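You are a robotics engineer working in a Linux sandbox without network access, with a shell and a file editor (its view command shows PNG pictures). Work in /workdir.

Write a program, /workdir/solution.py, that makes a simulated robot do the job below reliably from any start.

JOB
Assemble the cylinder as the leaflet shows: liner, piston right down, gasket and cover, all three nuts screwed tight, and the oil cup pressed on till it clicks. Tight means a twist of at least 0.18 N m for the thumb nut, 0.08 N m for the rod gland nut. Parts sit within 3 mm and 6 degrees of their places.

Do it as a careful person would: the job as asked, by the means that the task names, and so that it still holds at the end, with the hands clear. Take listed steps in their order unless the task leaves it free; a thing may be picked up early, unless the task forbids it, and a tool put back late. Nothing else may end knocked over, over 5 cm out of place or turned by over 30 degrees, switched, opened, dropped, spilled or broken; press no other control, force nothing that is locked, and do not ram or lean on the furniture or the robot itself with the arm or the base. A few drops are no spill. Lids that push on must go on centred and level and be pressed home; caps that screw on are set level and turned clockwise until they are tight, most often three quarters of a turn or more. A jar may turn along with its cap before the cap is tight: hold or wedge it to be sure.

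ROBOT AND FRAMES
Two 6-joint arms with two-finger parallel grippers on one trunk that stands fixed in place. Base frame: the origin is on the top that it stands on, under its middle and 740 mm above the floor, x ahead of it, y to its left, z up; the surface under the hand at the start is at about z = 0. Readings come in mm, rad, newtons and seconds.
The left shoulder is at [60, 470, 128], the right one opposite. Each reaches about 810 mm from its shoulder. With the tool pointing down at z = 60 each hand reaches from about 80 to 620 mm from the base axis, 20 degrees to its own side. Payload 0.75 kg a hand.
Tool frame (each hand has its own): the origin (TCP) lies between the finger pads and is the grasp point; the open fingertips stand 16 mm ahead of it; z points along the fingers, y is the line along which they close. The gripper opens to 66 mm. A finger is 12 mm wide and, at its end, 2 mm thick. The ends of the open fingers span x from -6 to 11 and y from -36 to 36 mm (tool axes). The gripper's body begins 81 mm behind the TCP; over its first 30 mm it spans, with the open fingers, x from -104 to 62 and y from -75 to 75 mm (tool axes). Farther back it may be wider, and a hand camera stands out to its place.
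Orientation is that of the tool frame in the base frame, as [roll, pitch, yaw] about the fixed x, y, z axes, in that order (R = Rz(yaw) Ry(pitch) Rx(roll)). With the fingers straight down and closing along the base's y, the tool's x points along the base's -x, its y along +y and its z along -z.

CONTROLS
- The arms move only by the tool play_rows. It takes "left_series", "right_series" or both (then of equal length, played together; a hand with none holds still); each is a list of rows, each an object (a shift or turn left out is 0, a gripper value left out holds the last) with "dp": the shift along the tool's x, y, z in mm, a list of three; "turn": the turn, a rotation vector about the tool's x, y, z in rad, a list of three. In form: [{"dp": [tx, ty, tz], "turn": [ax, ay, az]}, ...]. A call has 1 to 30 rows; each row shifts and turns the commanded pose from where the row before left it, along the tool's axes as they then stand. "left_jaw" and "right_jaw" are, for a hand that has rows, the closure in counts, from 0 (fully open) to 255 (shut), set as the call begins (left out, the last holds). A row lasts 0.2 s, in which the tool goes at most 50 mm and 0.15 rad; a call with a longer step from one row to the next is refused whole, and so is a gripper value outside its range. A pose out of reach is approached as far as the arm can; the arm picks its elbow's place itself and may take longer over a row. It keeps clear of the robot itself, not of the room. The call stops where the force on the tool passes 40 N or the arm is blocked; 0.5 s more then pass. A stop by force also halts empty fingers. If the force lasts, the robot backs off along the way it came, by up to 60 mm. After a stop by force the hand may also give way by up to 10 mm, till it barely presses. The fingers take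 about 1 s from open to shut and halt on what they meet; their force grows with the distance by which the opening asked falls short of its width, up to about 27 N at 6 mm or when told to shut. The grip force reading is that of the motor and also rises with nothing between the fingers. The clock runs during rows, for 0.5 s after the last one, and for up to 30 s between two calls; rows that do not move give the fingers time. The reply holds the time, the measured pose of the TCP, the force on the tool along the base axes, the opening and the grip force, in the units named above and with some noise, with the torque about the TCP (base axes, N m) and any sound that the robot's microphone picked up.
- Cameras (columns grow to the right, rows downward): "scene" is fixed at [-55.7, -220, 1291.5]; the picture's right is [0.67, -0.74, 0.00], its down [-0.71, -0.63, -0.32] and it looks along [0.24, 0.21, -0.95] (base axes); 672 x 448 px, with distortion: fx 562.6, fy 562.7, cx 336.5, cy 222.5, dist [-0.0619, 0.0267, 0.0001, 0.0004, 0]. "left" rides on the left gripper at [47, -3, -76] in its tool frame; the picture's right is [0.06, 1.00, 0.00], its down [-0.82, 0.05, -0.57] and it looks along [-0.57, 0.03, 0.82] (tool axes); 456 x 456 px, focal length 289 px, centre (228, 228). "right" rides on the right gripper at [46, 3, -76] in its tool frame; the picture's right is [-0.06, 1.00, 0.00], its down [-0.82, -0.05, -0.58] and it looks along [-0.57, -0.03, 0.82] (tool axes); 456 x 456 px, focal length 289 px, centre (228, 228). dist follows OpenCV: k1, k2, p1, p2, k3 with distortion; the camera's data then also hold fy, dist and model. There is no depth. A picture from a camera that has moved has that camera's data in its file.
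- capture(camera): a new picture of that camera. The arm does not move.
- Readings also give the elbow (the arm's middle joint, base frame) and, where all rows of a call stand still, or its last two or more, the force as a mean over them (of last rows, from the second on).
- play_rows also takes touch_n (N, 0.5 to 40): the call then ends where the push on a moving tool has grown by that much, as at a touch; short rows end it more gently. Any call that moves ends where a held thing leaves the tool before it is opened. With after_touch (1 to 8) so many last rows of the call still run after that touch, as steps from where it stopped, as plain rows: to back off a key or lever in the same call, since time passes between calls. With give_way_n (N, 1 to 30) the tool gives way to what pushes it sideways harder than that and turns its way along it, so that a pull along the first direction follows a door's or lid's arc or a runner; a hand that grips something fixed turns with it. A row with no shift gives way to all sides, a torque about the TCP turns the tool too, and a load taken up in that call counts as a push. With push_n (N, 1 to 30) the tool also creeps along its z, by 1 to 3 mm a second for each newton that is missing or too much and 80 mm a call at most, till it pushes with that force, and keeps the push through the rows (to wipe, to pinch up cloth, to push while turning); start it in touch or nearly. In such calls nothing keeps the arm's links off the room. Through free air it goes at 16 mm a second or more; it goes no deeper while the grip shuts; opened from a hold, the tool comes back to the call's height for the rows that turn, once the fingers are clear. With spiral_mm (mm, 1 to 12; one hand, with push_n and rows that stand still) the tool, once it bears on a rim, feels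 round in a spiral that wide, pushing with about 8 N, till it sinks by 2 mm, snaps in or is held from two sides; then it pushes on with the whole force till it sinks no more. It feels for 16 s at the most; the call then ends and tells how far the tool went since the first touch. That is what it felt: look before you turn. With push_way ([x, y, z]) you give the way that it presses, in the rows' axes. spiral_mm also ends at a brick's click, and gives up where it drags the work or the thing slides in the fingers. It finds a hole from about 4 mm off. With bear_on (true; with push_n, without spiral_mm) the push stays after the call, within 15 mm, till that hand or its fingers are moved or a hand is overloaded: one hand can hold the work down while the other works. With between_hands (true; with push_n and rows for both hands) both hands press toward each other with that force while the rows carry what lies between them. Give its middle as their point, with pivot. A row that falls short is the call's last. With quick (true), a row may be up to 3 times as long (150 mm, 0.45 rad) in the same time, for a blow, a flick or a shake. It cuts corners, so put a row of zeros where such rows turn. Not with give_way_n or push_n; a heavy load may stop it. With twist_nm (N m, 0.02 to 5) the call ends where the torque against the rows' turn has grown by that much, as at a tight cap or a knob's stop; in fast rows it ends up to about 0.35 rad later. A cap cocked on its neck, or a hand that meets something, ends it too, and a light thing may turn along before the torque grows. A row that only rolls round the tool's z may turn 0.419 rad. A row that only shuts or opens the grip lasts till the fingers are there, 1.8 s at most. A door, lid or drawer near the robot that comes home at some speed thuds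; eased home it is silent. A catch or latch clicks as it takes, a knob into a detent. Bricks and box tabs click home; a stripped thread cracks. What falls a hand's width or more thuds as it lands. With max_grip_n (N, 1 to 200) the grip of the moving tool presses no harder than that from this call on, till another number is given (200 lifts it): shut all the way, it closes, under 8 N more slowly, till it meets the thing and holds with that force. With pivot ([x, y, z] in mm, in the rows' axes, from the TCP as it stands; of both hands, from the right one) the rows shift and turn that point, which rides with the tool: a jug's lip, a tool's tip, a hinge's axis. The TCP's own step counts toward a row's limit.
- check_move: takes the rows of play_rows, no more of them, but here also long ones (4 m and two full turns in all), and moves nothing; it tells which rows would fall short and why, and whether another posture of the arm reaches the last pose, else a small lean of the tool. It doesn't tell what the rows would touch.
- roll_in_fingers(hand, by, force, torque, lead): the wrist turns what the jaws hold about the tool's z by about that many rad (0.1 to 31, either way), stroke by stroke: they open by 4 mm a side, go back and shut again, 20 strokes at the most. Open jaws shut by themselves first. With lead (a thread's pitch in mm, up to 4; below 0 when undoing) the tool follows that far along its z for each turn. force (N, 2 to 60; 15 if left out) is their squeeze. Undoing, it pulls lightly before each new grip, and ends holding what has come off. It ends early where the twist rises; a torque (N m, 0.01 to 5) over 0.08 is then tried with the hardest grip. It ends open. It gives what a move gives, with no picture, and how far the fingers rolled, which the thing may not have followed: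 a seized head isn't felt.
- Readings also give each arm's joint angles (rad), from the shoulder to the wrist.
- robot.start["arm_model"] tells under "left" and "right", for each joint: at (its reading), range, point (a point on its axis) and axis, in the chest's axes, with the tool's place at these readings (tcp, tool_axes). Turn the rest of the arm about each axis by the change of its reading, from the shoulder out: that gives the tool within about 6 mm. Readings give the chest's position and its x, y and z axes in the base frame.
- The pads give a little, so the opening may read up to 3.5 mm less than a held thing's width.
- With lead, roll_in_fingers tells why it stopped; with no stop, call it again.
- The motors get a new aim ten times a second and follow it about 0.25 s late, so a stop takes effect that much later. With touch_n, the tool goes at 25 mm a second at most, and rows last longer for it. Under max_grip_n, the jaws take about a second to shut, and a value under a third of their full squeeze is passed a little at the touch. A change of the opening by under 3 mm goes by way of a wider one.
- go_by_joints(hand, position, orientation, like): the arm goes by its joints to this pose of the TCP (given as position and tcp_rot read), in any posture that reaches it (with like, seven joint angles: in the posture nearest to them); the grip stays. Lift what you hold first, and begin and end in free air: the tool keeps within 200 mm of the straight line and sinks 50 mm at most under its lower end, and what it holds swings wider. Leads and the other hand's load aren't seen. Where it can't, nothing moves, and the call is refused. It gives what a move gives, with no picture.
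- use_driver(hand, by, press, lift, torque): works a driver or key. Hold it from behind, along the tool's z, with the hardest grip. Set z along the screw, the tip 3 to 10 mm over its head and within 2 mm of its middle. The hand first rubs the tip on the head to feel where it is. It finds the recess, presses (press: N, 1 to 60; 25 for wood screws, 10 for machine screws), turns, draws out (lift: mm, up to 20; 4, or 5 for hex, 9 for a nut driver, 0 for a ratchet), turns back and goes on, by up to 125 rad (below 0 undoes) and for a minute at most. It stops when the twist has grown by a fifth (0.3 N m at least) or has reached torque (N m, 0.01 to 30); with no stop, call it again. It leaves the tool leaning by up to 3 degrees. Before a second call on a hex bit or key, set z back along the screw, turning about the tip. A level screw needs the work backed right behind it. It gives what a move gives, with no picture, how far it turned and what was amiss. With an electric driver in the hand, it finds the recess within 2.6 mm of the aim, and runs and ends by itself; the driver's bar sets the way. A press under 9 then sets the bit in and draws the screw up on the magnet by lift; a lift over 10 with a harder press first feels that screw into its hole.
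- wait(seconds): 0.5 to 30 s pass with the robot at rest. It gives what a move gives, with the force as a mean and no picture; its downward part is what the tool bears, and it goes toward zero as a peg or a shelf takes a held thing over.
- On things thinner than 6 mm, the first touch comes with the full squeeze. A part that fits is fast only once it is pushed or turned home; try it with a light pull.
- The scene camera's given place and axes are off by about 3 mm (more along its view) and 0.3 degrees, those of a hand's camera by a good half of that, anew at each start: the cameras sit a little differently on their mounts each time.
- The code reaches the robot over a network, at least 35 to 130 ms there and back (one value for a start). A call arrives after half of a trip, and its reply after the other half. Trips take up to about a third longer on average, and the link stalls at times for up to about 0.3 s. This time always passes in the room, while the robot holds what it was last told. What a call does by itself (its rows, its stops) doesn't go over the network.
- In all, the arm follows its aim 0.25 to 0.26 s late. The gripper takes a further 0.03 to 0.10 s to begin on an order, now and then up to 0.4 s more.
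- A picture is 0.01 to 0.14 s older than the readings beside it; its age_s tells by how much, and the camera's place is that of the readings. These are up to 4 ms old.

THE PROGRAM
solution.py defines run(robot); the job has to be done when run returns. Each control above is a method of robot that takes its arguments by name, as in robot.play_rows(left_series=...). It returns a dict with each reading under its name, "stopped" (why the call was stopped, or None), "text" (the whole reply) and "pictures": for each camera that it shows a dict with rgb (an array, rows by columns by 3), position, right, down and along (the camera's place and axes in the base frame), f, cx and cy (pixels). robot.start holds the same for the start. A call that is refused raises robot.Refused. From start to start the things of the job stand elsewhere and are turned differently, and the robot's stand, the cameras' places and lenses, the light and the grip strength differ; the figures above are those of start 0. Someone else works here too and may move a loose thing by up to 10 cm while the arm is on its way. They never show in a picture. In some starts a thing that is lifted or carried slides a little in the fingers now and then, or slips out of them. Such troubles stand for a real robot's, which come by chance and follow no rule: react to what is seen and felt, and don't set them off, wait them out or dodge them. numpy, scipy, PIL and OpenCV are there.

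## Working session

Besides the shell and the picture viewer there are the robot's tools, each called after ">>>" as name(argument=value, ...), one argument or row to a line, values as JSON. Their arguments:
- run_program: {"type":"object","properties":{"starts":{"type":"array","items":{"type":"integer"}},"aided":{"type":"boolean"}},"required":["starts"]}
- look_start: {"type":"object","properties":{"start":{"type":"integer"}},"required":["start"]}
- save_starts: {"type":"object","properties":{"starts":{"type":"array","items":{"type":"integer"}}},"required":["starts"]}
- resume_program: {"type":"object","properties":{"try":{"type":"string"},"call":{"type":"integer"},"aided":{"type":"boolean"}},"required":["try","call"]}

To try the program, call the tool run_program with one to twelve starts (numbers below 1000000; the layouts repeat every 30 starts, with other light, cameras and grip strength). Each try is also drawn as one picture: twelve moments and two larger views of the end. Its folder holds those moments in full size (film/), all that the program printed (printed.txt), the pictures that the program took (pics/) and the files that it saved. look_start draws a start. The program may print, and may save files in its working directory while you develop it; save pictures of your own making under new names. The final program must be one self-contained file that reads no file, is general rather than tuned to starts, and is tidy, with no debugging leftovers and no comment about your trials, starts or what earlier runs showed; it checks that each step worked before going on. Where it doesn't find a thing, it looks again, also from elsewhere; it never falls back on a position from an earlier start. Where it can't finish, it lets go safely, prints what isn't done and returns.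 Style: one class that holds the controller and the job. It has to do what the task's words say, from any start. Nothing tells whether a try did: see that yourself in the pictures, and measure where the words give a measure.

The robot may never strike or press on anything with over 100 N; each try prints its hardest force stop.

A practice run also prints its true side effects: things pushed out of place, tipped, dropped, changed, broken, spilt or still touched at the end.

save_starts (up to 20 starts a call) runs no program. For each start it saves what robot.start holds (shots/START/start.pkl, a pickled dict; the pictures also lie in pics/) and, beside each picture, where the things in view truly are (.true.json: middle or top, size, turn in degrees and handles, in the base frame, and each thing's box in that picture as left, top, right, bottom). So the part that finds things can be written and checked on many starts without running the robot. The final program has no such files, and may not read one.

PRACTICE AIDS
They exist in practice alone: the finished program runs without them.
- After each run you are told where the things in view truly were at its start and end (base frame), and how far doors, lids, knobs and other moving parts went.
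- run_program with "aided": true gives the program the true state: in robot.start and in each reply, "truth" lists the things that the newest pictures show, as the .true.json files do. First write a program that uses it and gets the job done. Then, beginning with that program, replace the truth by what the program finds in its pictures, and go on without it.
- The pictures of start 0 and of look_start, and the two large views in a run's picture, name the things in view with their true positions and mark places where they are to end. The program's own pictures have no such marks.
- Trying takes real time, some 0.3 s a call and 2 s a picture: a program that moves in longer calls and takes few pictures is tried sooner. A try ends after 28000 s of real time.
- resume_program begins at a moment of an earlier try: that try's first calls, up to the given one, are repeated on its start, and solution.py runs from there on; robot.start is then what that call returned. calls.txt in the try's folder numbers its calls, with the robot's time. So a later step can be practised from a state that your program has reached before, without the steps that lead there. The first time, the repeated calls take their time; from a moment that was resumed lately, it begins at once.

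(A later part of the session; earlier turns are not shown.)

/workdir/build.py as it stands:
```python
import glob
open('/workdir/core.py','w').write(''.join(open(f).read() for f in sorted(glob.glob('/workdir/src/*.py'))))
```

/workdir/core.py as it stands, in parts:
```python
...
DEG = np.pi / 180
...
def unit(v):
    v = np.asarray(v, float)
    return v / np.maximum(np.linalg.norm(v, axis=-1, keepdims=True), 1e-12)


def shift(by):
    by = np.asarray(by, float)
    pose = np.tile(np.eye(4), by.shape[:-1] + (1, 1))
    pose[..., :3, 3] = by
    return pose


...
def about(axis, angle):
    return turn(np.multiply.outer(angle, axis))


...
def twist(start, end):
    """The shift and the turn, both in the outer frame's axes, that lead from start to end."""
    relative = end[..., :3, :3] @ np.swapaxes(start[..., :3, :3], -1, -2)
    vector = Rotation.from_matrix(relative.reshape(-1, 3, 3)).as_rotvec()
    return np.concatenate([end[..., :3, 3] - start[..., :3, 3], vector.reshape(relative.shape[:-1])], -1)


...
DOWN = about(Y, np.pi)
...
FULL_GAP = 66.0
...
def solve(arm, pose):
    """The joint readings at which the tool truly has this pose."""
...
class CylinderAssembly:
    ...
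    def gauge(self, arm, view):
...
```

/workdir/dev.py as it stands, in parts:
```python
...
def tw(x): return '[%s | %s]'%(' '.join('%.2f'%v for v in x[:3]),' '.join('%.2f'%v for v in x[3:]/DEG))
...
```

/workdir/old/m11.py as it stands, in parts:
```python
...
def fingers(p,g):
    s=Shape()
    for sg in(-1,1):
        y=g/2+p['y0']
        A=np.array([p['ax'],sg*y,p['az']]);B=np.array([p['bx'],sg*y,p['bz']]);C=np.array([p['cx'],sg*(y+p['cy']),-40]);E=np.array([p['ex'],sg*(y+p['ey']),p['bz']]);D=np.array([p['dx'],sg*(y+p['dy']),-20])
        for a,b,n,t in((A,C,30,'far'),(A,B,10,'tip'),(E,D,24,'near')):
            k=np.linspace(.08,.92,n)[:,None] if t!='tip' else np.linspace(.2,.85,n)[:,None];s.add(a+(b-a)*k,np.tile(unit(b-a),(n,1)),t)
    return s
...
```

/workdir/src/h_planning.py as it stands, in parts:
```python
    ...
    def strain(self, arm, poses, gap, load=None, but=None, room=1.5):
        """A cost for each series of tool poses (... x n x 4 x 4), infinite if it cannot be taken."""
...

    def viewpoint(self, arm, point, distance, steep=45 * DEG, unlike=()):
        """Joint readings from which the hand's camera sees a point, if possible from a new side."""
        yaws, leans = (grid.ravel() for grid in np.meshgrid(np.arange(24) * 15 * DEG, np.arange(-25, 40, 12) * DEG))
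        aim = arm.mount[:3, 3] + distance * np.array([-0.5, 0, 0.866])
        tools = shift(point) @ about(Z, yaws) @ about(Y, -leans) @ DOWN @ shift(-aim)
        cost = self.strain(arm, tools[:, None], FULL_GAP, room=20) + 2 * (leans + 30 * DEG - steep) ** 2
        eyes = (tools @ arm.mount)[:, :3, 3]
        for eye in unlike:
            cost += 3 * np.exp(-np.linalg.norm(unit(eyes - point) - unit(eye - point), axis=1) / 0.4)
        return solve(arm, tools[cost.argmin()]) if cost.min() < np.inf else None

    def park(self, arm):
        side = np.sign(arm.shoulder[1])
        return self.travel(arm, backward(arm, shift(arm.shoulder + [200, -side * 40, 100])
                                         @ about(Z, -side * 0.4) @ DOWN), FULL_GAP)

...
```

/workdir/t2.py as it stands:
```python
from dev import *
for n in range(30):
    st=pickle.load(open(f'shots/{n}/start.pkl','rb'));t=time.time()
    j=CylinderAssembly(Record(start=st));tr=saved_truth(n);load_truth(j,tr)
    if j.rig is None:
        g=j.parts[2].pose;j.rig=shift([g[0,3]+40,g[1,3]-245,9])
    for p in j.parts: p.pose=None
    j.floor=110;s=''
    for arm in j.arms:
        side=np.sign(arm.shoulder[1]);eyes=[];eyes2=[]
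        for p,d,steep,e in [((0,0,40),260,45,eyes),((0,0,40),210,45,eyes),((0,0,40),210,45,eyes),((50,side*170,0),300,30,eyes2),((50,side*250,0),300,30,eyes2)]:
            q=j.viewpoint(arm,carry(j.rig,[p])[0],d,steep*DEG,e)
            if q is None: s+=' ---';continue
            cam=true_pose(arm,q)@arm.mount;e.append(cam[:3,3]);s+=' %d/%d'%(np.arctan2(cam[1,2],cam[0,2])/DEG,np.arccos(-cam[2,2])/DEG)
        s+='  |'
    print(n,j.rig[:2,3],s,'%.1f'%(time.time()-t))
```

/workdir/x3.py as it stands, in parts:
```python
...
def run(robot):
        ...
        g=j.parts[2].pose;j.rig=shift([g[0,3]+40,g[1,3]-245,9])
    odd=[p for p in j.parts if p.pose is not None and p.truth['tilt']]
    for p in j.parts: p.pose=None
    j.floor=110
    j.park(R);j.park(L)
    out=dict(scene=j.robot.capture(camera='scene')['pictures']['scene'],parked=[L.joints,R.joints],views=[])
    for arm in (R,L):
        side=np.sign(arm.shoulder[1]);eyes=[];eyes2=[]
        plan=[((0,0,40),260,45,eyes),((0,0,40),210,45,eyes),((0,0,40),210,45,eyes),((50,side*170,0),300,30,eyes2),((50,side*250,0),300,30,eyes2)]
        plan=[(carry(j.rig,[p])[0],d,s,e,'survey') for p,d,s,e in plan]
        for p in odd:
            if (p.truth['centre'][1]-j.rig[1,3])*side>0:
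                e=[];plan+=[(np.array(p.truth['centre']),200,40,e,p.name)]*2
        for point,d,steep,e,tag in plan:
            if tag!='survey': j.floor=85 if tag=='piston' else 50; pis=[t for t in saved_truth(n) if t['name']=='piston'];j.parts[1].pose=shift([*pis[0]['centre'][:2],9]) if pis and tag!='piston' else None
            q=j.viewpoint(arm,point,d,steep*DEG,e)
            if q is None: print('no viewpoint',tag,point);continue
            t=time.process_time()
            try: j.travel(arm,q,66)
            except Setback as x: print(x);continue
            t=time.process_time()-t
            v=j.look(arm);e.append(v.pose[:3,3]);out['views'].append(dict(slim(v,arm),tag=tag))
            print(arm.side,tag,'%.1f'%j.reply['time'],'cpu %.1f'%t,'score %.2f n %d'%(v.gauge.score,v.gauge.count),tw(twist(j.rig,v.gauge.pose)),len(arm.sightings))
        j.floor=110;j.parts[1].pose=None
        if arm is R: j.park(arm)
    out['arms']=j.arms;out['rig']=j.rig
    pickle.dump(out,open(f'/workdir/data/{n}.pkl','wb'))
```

View /workdir/v/m.png

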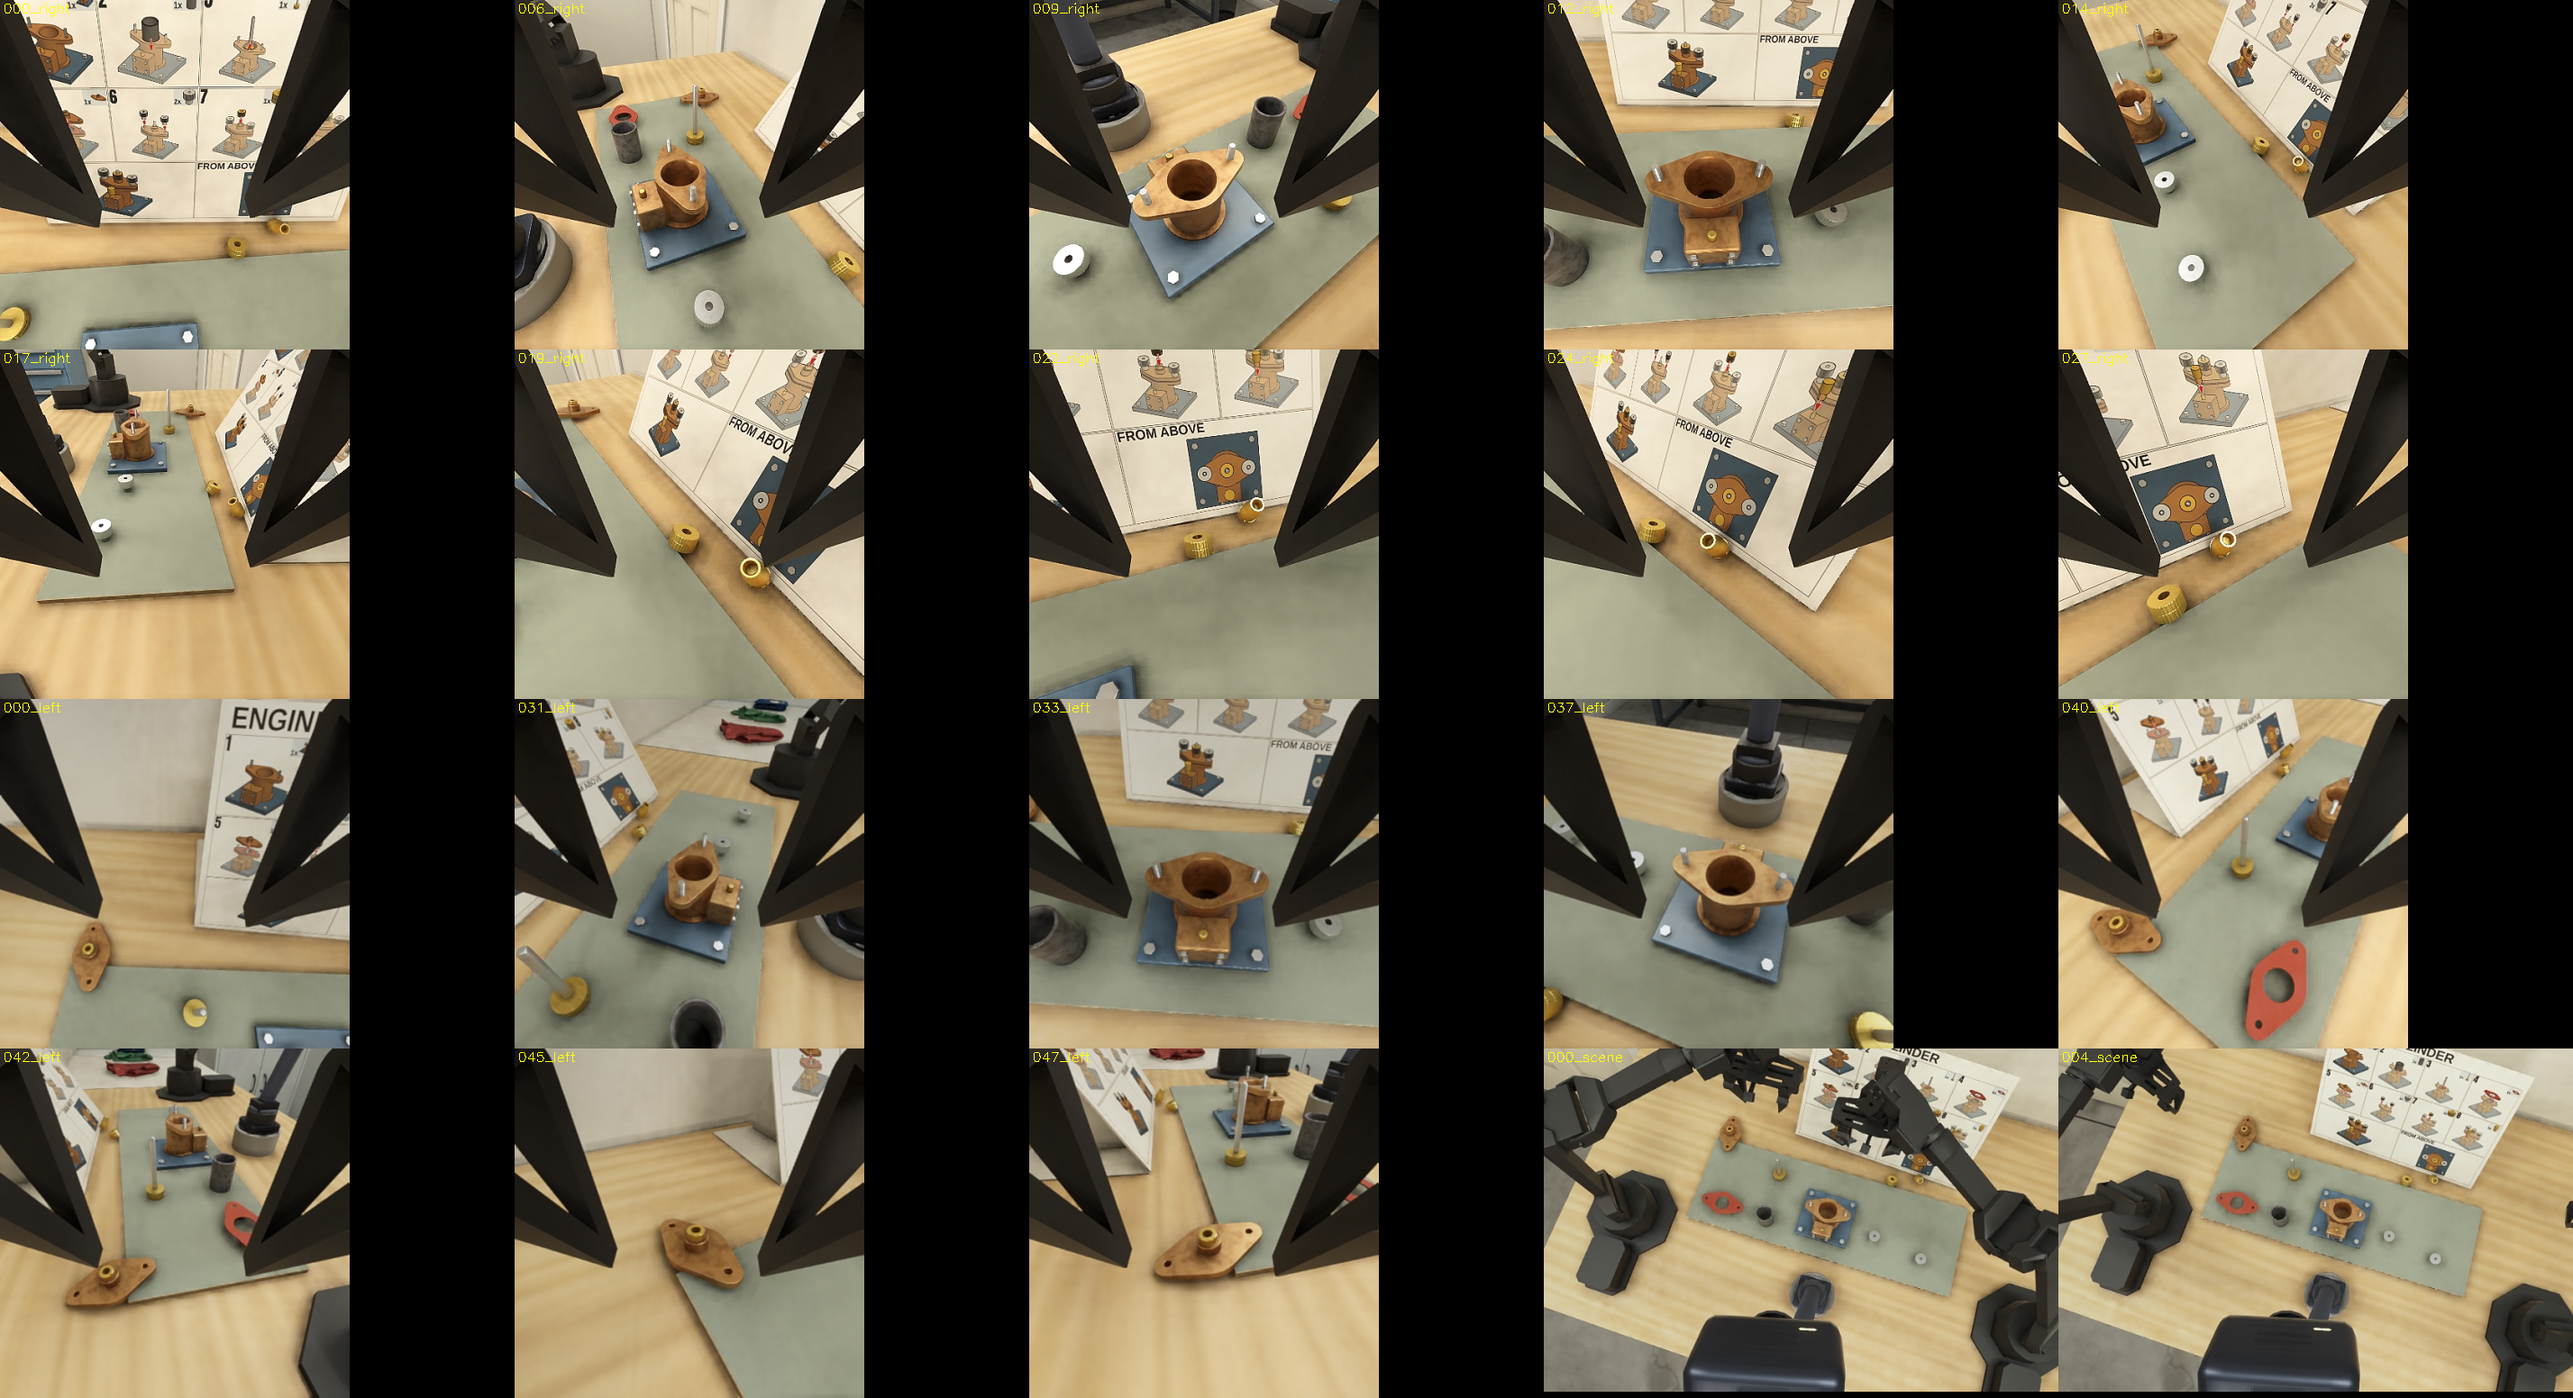

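```bash
cd /workdir && python3 - <<'E'
p='src/h_planning.py';s=open(p).read()
a=s.index("    def viewpoint(");b=s.index("    def park(")
s=s[:a]+'''    def viewpoint(self, arm, point, distance, steep=45 * DEG, unlike=(), aim=30 * DEG):
        """Joint readings from which the hand's camera sees a point, if possible from a new side; steep and
        aim are the line of sight's angles to the vertical and to the fingers."""
        yaws, leans = (grid.ravel() for grid in np.meshgrid(np.arange(24) * 15 * DEG, np.arange(-25, 40, 12) * DEG))
        target = arm.mount[:3, 3] + distance * np.array([-np.sin(aim), 0, np.cos(aim)])
        tools = shift(point) @ about(Z, yaws) @ about(Y, -leans) @ DOWN @ shift(-target)
        cost = self.strain(arm, tools[:, None], FULL_GAP, room=20) + 2 * (leans + aim - steep) ** 2
        eyes = (tools @ arm.mount)[:, :3, 3]
        for eye in unlike:
            cost += 3 * np.exp(-np.linalg.norm(unit(eyes - point) - unit(eye - point), axis=1) / 0.4)
        return solve(arm, tools[cost.argmin()]) if cost.min() < np.inf else None

'''+s[b:]
open(p,'w').write(s)
p='x3.py';s=open(p).read()
s=s.replace("((50,side*170,0),300,30,eyes2),((50,side*250,0),300,30,eyes2)","((50,side*170,0),340,20,eyes2),((50,side*240,0),340,20,eyes2)")
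s=s.replace("q=j.viewpoint(arm,point,d,steep*DEG,e)","q=j.viewpoint(arm,point,d,steep*DEG,e,(15 if d>300 else 30)*DEG)")
s=s.replace("print(arm.side,tag,'%.1f'%j.reply['time'],'cpu %.1f'%t,'score %.2f n %d'%(v.gauge.score,v.gauge.count),tw(twist(j.rig,v.gauge.pose)),len(arm.sightings))","print('%s %.2f/%d'%(tag[0],v.gauge.score,v.gauge.count),end=' ')")
open(p,'w').write(s)
p='t2.py';s=open(p).read()
s=s.replace("((50,side*170,0),300,30,eyes2),((50,side*250,0),300,30,eyes2)","((50,side*170,0),340,20,eyes2),((50,side*240,0),340,20,eyes2)").replace("steep*DEG,e)","steep*DEG,e,(15 if d>300 else 30)*DEG)")
open(p,'w').write(s)
E
python3 build.py; python3 t2.py | head -8
```

```text
0 [285. -30.]  -57/45 -116/34 3/34 -42/45 -102/45  | 57/46 131/34 -33/34 42/46 102/46  | 0.7
1 [185. -80.]  -72/46 -116/34 -26/34 -57/46 -117/46  | 72/46 -3/34 161/34 42/46 102/46  | 0.7
2 [335.  20.]  -57/46 18/34 -131/34 -42/46 -102/46  | 57/46 -3/34 101/34 42/46 102/46  | 0.5
3 [235. -30.]  -72/46 3/34 -146/34 -57/46 -117/46  | 72/46 -3/34 161/34 42/46 102/46  | 0.6
4 [285. -30.]  -57/46 -116/34 3/34 -42/46 -102/46  | 57/46 131/34 -33/34 42/46 102/46  | 0.7
5 [185.  70.]  -72/46 3/34 -161/34 -42/46 -102/46  | 72/46 131/34 26/34 57/46 117/46  | 0.6
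6 [335. -80.]  -57/46 146/10 101/10 -42/46 -102/46  | 57/46 -18/34 146/34 27/46 87/46  | 0.6
7 [185.  70.]  -72/46 3/34 -161/34 -42/46 -102/46  | 72/46 11/34 131/34 57/46 117/46  | 0.6
```

>>> run_program(
  starts=[0,1,2,3,4,5,6,7,8,9],
  aided=true,
)

```text
start 0: the program ran to its end; ended at 55 s after 24 calls; force stops 0; side effects: none; picture: runs/021_start0/film.png
truly, at the start (base frame, mm): cylinder liner middle [275.0, 88.0, 37.0], turned -18.0 degrees; piston middle [435.0, 108.0, 50.0], turned 26.0 degrees; cover gasket middle [245.0, 215.0, 22.0], turned -90.0 degrees; cylinder cover middle [378.0, 234.0, 22.0], turned 94.0 degrees; thumb nut middle [276.0, -134.0, 22.0], turned 110.0 degrees; thumb nut middle [264.0, -235.0, 22.0], turned 104.0 degrees; rod gland nut middle [337.0, -139.0, 17.0], turned 152.0 degrees; oil cup middle [429.0, -202.0, 16.0], turned -124.0 degrees; cylinder casting middle [285.0, -30.0, 53.0], turned -90.0 degrees; cylinder board middle [300.0, -30.0, 11.0], turned -90.0 degrees; leaflet middle [571.0, -15.0, 133.0], turned -90.0 degrees
truly, at the end (base frame, mm): cylinder liner middle [275.0, 88.0, 37.0], turned -18.0 degrees; piston middle [435.0, 108.0, 50.0], turned 26.0 degrees; cover gasket middle [245.0, 215.0, 22.0], turned -90.0 degrees; cylinder cover middle [378.0, 234.0, 22.0], turned 94.0 degrees; thumb nut middle [276.0, -134.0, 22.0], turned 110.0 degrees; thumb nut middle [264.0, -235.0, 22.0], turned 104.0 degrees; rod gland nut middle [337.0, -139.0, 17.0], turned 152.0 degrees; oil cup middle [429.0, -202.0, 16.0], turned -124.0 degrees; cylinder casting middle [285.0, -30.0, 53.0], turned -90.0 degrees; leaflet middle [571.0, -15.0, 133.0], turned -90.0 degrees; cylinder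 board middle [300.0, -30.0, 11.0], turned -90.0 degrees
s 0.86/400 s 0.88/378 s 0.84/352 s 0.87/199 s 0.88/507 s 0.86/412 s 0.87/394 s 0.86/364 s 0.87/178 s 0.86/508

start 1: the program ran to its end; ended at 64 s after 28 calls; force stops 0; side effects: none; picture: runs/021_start1/film.png
truly, at the start (base frame, mm): cylinder liner middle [159.0, 39.0, 37.0], turned 102.0 degrees; piston middle [230.0, 55.0, 59.0], turned -87.0 degrees; cover gasket middle [145.0, 165.0, 22.0], turned -90.0 degrees; cylinder cover middle [316.0, 164.0, 20.0], turned 112.0 degrees; thumb nut middle [146.0, -194.0, 22.0], turned -109.0 degrees; thumb nut middle [113.0, -272.0, 22.0], turned 111.0 degrees; rod gland nut middle [272.0, -115.0, 17.0], turned 85.0 degrees; oil cup middle [260.0, -242.0, 25.0], turned 158.0 degrees; leaflet middle [475.0, -80.0, 133.0], turned -90.0 degrees; cylinder casting middle [185.0, -80.0, 53.0], turned -90.0 degrees; cylinder board middle [200.0, -80.0, 11.0], turned -90.0 degrees
truly, at the end (base frame, mm): cylinder liner middle [159.0, 39.0, 37.0], turned 102.0 degrees; piston middle [230.0, 55.0, 59.0], turned -87.0 degrees; cover gasket middle [145.0, 165.0, 22.0], turned -90.0 degrees; cylinder cover middle [316.0, 164.0, 20.0], turned 112.0 degrees; thumb nut middle [146.0, -194.0, 22.0], turned -109.0 degrees; thumb nut middle [113.0, -272.0, 22.0], turned 111.0 degrees; rod gland nut middle [272.0, -115.0, 17.0], turned 85.0 degrees; oil cup middle [260.0, -242.0, 25.0], turned 158.0 degrees; leaflet middle [475.0, -80.0, 133.0], turned -90.0 degrees; cylinder board middle [200.0, -80.0, 11.0], turned -90.0 degrees; cylinder casting middle [185.0, -80.0, 53.0], turned -90.0 degrees
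s 0.81/435 s 0.81/365 s 0.85/357 s 0.85/184 s 0.83/507 s 0.80/440 s 0.82/390 s 0.78/367 s 0.79/250 s 0.78/462 c 0.71/25 c 0.77/429

start 2: the program ran to its end; ended at 56 s after 24 calls; force stops 0; side effects: none; picture: runs/021_start2/film.png
truly, at the start (base frame, mm): cylinder liner middle [290.0, 155.0, 37.0], turned -88.0 degrees; piston middle [393.0, 154.0, 59.0], turned 49.0 degrees; cover gasket middle [295.0, 265.0, 22.0], turned -90.0 degrees; cylinder cover middle [445.0, 242.0, 22.0], turned -14.0 degrees; thumb nut middle [319.0, -124.0, 22.0], turned 131.0 degrees; thumb nut middle [295.0, -243.0, 22.0], turned 165.0 degrees; rod gland nut middle [492.0, -108.0, 8.0], turned -105.0 degrees; oil cup middle [346.0, -227.0, 25.0], turned 57.0 degrees; cylinder casting middle [335.0, 20.0, 53.0], turned -90.0 degrees; cylinder board middle [350.0, 20.0, 11.0], turned -90.0 degrees; leaflet middle [625.0, 20.0, 133.0], turned -90.0 degrees
truly, at the end (base frame, mm): cylinder liner middle [290.0, 155.0, 37.0], turned -88.0 degrees; piston middle [393.0, 154.0, 59.0], turned 49.0 degrees; cover gasket middle [295.0, 265.0, 22.0], turned -90.0 degrees; cylinder cover middle [445.0, 242.0, 22.0], turned -14.0 degrees; thumb nut middle [319.0, -124.0, 22.0], turned 131.0 degrees; thumb nut middle [295.0, -243.0, 22.0], turned 165.0 degrees; rod gland nut middle [492.0, -108.0, 8.0], turned -105.0 degrees; oil cup middle [346.0, -227.0, 25.0], turned 57.0 degrees; cylinder casting middle [335.0, 20.0, 53.0], turned -90.0 degrees; cylinder board middle [350.0, 20.0, 11.0], turned -90.0 degrees; leaflet middle [625.0, 20.0, 133.0], turned -90.0 degrees
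s 0.79/414 s 0.77/361 s 0.80/384 s 0.83/197 s 0.82/506 s 0.84/413 s 0.82/350 s 0.86/371 s 0.82/163 s 0.82/505

start 3: the program ran to its end; ended at 63 s after 25 calls; force stops 0; side effects: none; picture: runs/021_start3/film.png
truly, at the start (base frame, mm): cylinder liner middle [250.0, 122.0, 37.0], turned 109.0 degrees; piston middle [388.0, 4.0, 50.0], turned 151.0 degrees; cover gasket middle [195.0, 215.0, 22.0], turned -90.0 degrees; cylinder cover middle [349.0, 215.0, 22.0], turned -72.0 degrees; thumb nut middle [207.0, -129.0, 22.0], turned 17.0 degrees; thumb nut middle [194.0, -241.0, 22.0], turned 165.0 degrees; rod gland nut middle [386.0, -198.0, 8.0], turned -134.0 degrees; oil cup middle [355.0, -254.0, 25.0], turned 125.0 degrees; cylinder casting middle [235.0, -30.0, 53.0], turned -90.0 degrees; leaflet middle [525.0, -30.0, 133.0], turned -90.0 degrees; cylinder board middle [250.0, -30.0, 11.0], turned -90.0 degrees
truly, at the end (base frame, mm): cylinder liner middle [250.0, 122.0, 37.0], turned 109.0 degrees; piston middle [388.0, 4.0, 50.0], turned 151.0 degrees; cover gasket middle [195.0, 215.0, 22.0], turned -90.0 degrees; cylinder cover middle [349.0, 215.0, 22.0], turned -72.0 degrees; thumb nut middle [207.0, -129.0, 22.0], turned 17.0 degrees; thumb nut middle [194.0, -241.0, 22.0], turned 165.0 degrees; rod gland nut middle [386.0, -198.0, 8.0], turned -134.0 degrees; oil cup middle [355.0, -254.0, 25.0], turned 125.0 degrees; cylinder casting middle [235.0, -30.0, 53.0], turned -90.0 degrees; leaflet middle [525.0, -30.0, 133.0], turned -90.0 degrees; cylinder board middle [250.0, -30.0, 11.0], turned -90.0 degrees
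s 0.84/422 s 0.83/366 s 0.86/340 s 0.86/180 s 0.86/507 s 0.84/411 s 0.84/362 s 0.86/350 s 0.81/221 s 0.83/465

start 4: the program ran to its end; ended at 57 s after 25 calls; force stops 0; side effects: none; picture: runs/021_start4/film.png
truly, at the start (base frame, mm): cylinder liner middle [240.0, 105.0, 37.0], turned -88.0 degrees; piston middle [427.0, 105.0, 50.0], turned -20.0 degrees; cover gasket middle [245.0, 215.0, 22.0], turned -90.0 degrees; cylinder cover middle [345.0, 215.0, 22.0], turned -92.0 degrees; thumb nut middle [295.0, -170.0, 22.0], turned -56.0 degrees; thumb nut middle [256.0, -274.0, 22.0], turned -110.0 degrees; rod gland nut middle [435.0, -216.0, 8.0], turned 2.0 degrees; oil cup middle [333.0, -323.0, 25.0], turned 86.0 degrees; cylinder casting middle [285.0, -30.0, 53.0], turned -90.0 degrees; cylinder board middle [300.0, -30.0, 11.0], turned -90.0 degrees; leaflet middle [565.0, 0.0, 133.0], turned -90.0 degrees
truly, at the end (base frame, mm): cylinder liner middle [240.0, 105.0, 37.0], turned -88.0 degrees; piston middle [427.0, 105.0, 50.0], turned -20.0 degrees; cover gasket middle [245.0, 215.0, 22.0], turned -90.0 degrees; cylinder cover middle [345.0, 215.0, 22.0], turned -92.0 degrees; thumb nut middle [295.0, -170.0, 22.0], turned -56.0 degrees; thumb nut middle [256.0, -274.0, 22.0], turned -110.0 degrees; rod gland nut middle [435.0, -216.0, 8.0], turned 2.0 degrees; oil cup middle [333.0, -323.0, 25.0], turned 86.0 degrees; leaflet middle [565.0, 0.0, 133.0], turned -90.0 degrees; cylinder casting middle [285.0, -30.0, 53.0], turned -90.0 degrees; cylinder board middle [300.0, -30.0, 11.0], turned -90.0 degrees
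s 0.83/416 s 0.84/378 s 0.80/367 s 0.87/193 s 0.85/507 s 0.85/404 s 0.88/394 s 0.84/363 s 0.86/208 s 0.86/507

start 5: the program ran to its end; ended at 62 s after 25 calls; force stops 0; side effects: none; picture: runs/021_start5/film.png
truly, at the start (base frame, mm): cylinder liner middle [206.0, 183.0, 37.0], turned 31.0 degrees; piston middle [327.0, 176.0, 50.0], turned 175.0 degrees; cover gasket middle [145.0, 315.0, 22.0], turned -90.0 degrees; cylinder cover middle [286.0, 309.0, 22.0], turned 141.0 degrees; thumb nut middle [154.0, -78.0, 22.0], turned -95.0 degrees; thumb nut middle [201.0, -186.0, 22.0], turned 117.0 degrees; rod gland nut middle [247.0, -33.0, 17.0], turned 144.0 degrees; oil cup middle [268.0, -94.0, 25.0], turned 146.0 degrees; leaflet middle [464.0, 90.0, 133.0], turned -88.0 degrees
truly, at the end (base frame, mm): cylinder liner middle [206.0, 183.0, 37.0], turned 31.0 degrees; piston middle [327.0, 176.0, 50.0], turned 175.0 degrees; cover gasket middle [145.0, 315.0, 22.0], turned -90.0 degrees; cylinder cover middle [286.0, 309.0, 22.0], turned 141.0 degrees; thumb nut middle [154.0, -78.0, 22.0], turned -95.0 degrees; thumb nut middle [201.0, -186.0, 22.0], turned 117.0 degrees; rod gland nut middle [247.0, -33.0, 17.0], turned 144.0 degrees; oil cup middle [268.0, -94.0, 25.0], turned 146.0 degrees; cylinder casting middle [185.0, 70.0, 53.0], turned -90.0 degrees; cylinder board middle [200.0, 70.0, 11.0], turned -90.0 degrees
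s 0.81/428 s 0.83/384 s 0.80/366 s 0.80/250 s 0.81/465 s 0.80/422 s 0.80/363 s 0.80/342 s 0.78/247 s 0.62/124

start 6: the program ran to its end; ended at 73 s after 27 calls; force stops 0; side effects: none; picture: runs/021_start6/film.png
truly, at the start (base frame, mm): cylinder liner middle [279.0, 70.0, 37.0], turned -52.0 degrees; piston middle [424.0, 53.0, 59.0], turned -128.0 degrees; cover gasket middle [295.0, 165.0, 22.0], turned -90.0 degrees; cylinder cover middle [417.0, 216.0, 22.0], turned 176.0 degrees; thumb nut middle [282.0, -225.0, 22.0], turned -48.0 degrees; thumb nut middle [315.0, -329.0, 22.0], turned -140.0 degrees; rod gland nut middle [433.0, -205.0, 17.0], turned -155.0 degrees; oil cup middle [435.0, -332.0, 25.0], turned -50.0 degrees; cylinder casting middle [335.0, -80.0, 53.0], turned -90.0 degrees; cylinder board middle [350.0, -80.0, 11.0], turned -90.0 degrees; leaflet middle [598.0, -64.0, 133.0], turned -96.0 degrees
truly, at the end (base frame, mm): cylinder liner middle [279.0, 70.0, 37.0], turned -52.0 degrees; piston middle [424.0, 53.0, 59.0], turned -128.0 degrees; cover gasket middle [295.0, 165.0, 22.0], turned -90.0 degrees; cylinder cover middle [417.0, 216.0, 22.0], turned 176.0 degrees; thumb nut middle [282.0, -225.0, 22.0], turned -48.0 degrees; thumb nut middle [315.0, -329.0, 22.0], turned -140.0 degrees; rod gland nut middle [433.0, -205.0, 17.0], turned -155.0 degrees; oil cup middle [435.0, -332.0, 25.0], turned -50.0 degrees; leaflet middle [598.0, -64.0, 133.0], turned -96.0 degrees; cylinder casting middle [335.0, -80.0, 53.0], turned -90.0 degrees; cylinder board middle [350.0, -80.0, 11.0], turned -90.0 degrees
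s 0.82/408 s 0.79/369 s 0.85/353 s 0.84/253 s 0.84/501 s 0.82/413 s 0.86/308 s 0.85/309 s 0.82/176 s 0.84/507

start 7: the program ran to its end; ended at 62 s after 29 calls; force stops 0; side effects: none; picture: runs/021_start7/film.png
truly, at the start (base frame, mm): cylinder liner middle [158.0, 222.0, 37.0], turned 137.0 degrees; piston middle [288.0, 162.0, 59.0], turned 38.0 degrees; cover gasket middle [145.0, 315.0, 22.0], turned -90.0 degrees; cylinder cover middle [272.0, 335.0, 22.0], turned 63.0 degrees; thumb nut middle [191.0, -77.0, 22.0], turned -115.0 degrees; thumb nut middle [210.0, -206.0, 22.0], turned 157.0 degrees; rod gland nut middle [318.0, -44.0, 13.0], turned 153.0 degrees; oil cup middle [255.0, -161.0, 25.0], turned 6.0 degrees; leaflet middle [458.0, 94.0, 133.0], turned -89.0 degrees
truly, at the end (base frame, mm): cylinder liner middle [158.0, 222.0, 37.0], turned 137.0 degrees; piston middle [288.0, 162.0, 59.0], turned 38.0 degrees; cover gasket middle [145.0, 315.0, 22.0], turned -90.0 degrees; cylinder cover middle [272.0, 335.0, 22.0], turned 63.0 degrees; thumb nut middle [191.0, -77.0, 22.0], turned -115.0 degrees; thumb nut middle [210.0, -206.0, 22.0], turned 157.0 degrees; rod gland nut middle [318.0, -44.0, 13.0], turned 153.0 degrees; oil cup middle [255.0, -161.0, 25.0], turned 6.0 degrees; leaflet middle [458.0, 94.0, 133.0], turned -89.0 degrees; cylinder casting middle [185.0, 70.0, 53.0], turned -90.0 degrees; cylinder board middle [200.0, 70.0, 11.0], turned -90.0 degrees
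s 0.85/413 s 0.86/377 s 0.85/360 s 0.85/219 s 0.89/464 g 0.87/40 g 0.83/41 s 0.81/423 s 0.80/331 s 0.77/362 s 0.82/230 s 0.80/462

start 8: the program ran to its end; ended at 58 s after 25 calls; force stops 0; side effects: none; picture: runs/021_start8/film.png
truly, at the start (base frame, mm): cylinder liner middle [232.0, 72.0, 37.0], turned 22.0 degrees; piston middle [395.0, 104.0, 59.0], turned -33.0 degrees; cover gasket middle [245.0, 215.0, 22.0], turned -90.0 degrees; cylinder cover middle [364.0, 232.0, 22.0], turned -92.0 degrees; thumb nut middle [301.0, -172.0, 22.0], turned 97.0 degrees; thumb nut middle [258.0, -315.0, 22.0], turned -2.0 degrees; rod gland nut middle [375.0, -173.0, 17.0], turned 93.0 degrees; oil cup middle [386.0, -238.0, 25.0], turned -84.0 degrees; cylinder casting middle [285.0, -30.0, 53.0], turned -90.0 degrees; cylinder board middle [300.0, -30.0, 11.0], turned -90.0 degrees; leaflet middle [544.0, 48.0, 133.0], turned -89.0 degrees
truly, at the end (base frame, mm): cylinder liner middle [232.0, 72.0, 37.0], turned 22.0 degrees; piston middle [395.0, 104.0, 59.0], turned -33.0 degrees; cover gasket middle [245.0, 215.0, 22.0], turned -90.0 degrees; cylinder cover middle [364.0, 232.0, 22.0], turned -92.0 degrees; thumb nut middle [301.0, -172.0, 22.0], turned 97.0 degrees; thumb nut middle [258.0, -315.0, 22.0], turned -2.0 degrees; rod gland nut middle [375.0, -173.0, 17.0], turned 93.0 degrees; oil cup middle [386.0, -238.0, 25.0], turned -84.0 degrees; leaflet middle [544.0, 48.0, 133.0], turned -89.0 degrees; cylinder casting middle [285.0, -30.0, 53.0], turned -90.0 degrees; cylinder board middle [300.0, -30.0, 11.0], turned -90.0 degrees
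s 0.85/404 s 0.87/339 s 0.83/371 s 0.87/167 s 0.87/504 s 0.82/416 s 0.84/387 s 0.83/364 s 0.82/197 s 0.83/507

start 9: the program ran to its end; ended at 71 s after 29 calls; force stops 0; side effects: none; picture: runs/021_start9/film.png
truly, at the start (base frame, mm): cylinder liner middle [190.0, 105.0, 37.0], turned -88.0 degrees; piston middle [392.0, 84.0, 50.0], turned -125.0 degrees; cover gasket middle [195.0, 215.0, 22.0], turned -90.0 degrees; cylinder cover middle [344.0, 295.0, 21.0], turned 57.0 degrees; thumb nut middle [190.0, -165.0, 22.0], turned -90.0 degrees; thumb nut middle [225.0, -227.0, 22.0], turned 152.0 degrees; rod gland nut middle [394.0, -17.0, 8.0], turned -143.0 degrees; oil cup middle [317.0, -256.0, 25.0], turned 101.0 degrees; cylinder casting middle [235.0, -30.0, 53.0], turned -90.0 degrees; cylinder board middle [250.0, -30.0, 11.0], turned -90.0 degrees; leaflet middle [525.0, -15.0, 133.0], turned -90.0 degrees
truly, at the end (base frame, mm): cylinder liner middle [190.0, 105.0, 37.0], turned -88.0 degrees; piston middle [392.0, 84.0, 50.0], turned -125.0 degrees; cover gasket middle [195.0, 215.0, 22.0], turned -90.0 degrees; cylinder cover middle [344.0, 295.0, 21.0], turned 57.0 degrees; thumb nut middle [190.0, -165.0, 22.0], turned -90.0 degrees; thumb nut middle [225.0, -227.0, 22.0], turned 152.0 degrees; rod gland nut middle [394.0, -17.0, 8.0], turned -143.0 degrees; oil cup middle [317.0, -256.0, 25.0], turned 101.0 degrees; leaflet middle [525.0, -15.0, 133.0], turned -90.0 degrees; cylinder board middle [250.0, -30.0, 11.0], turned -90.0 degrees; cylinder casting middle [235.0, -30.0, 53.0], turned -90.0 degrees
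s 0.85/420 s 0.85/364 s 0.86/342 s 0.87/169 s 0.86/507 s 0.84/421 s 0.82/362 s 0.85/347 s 0.83/231 s 0.81/463 c 0.68/21 c 0.80/460
```

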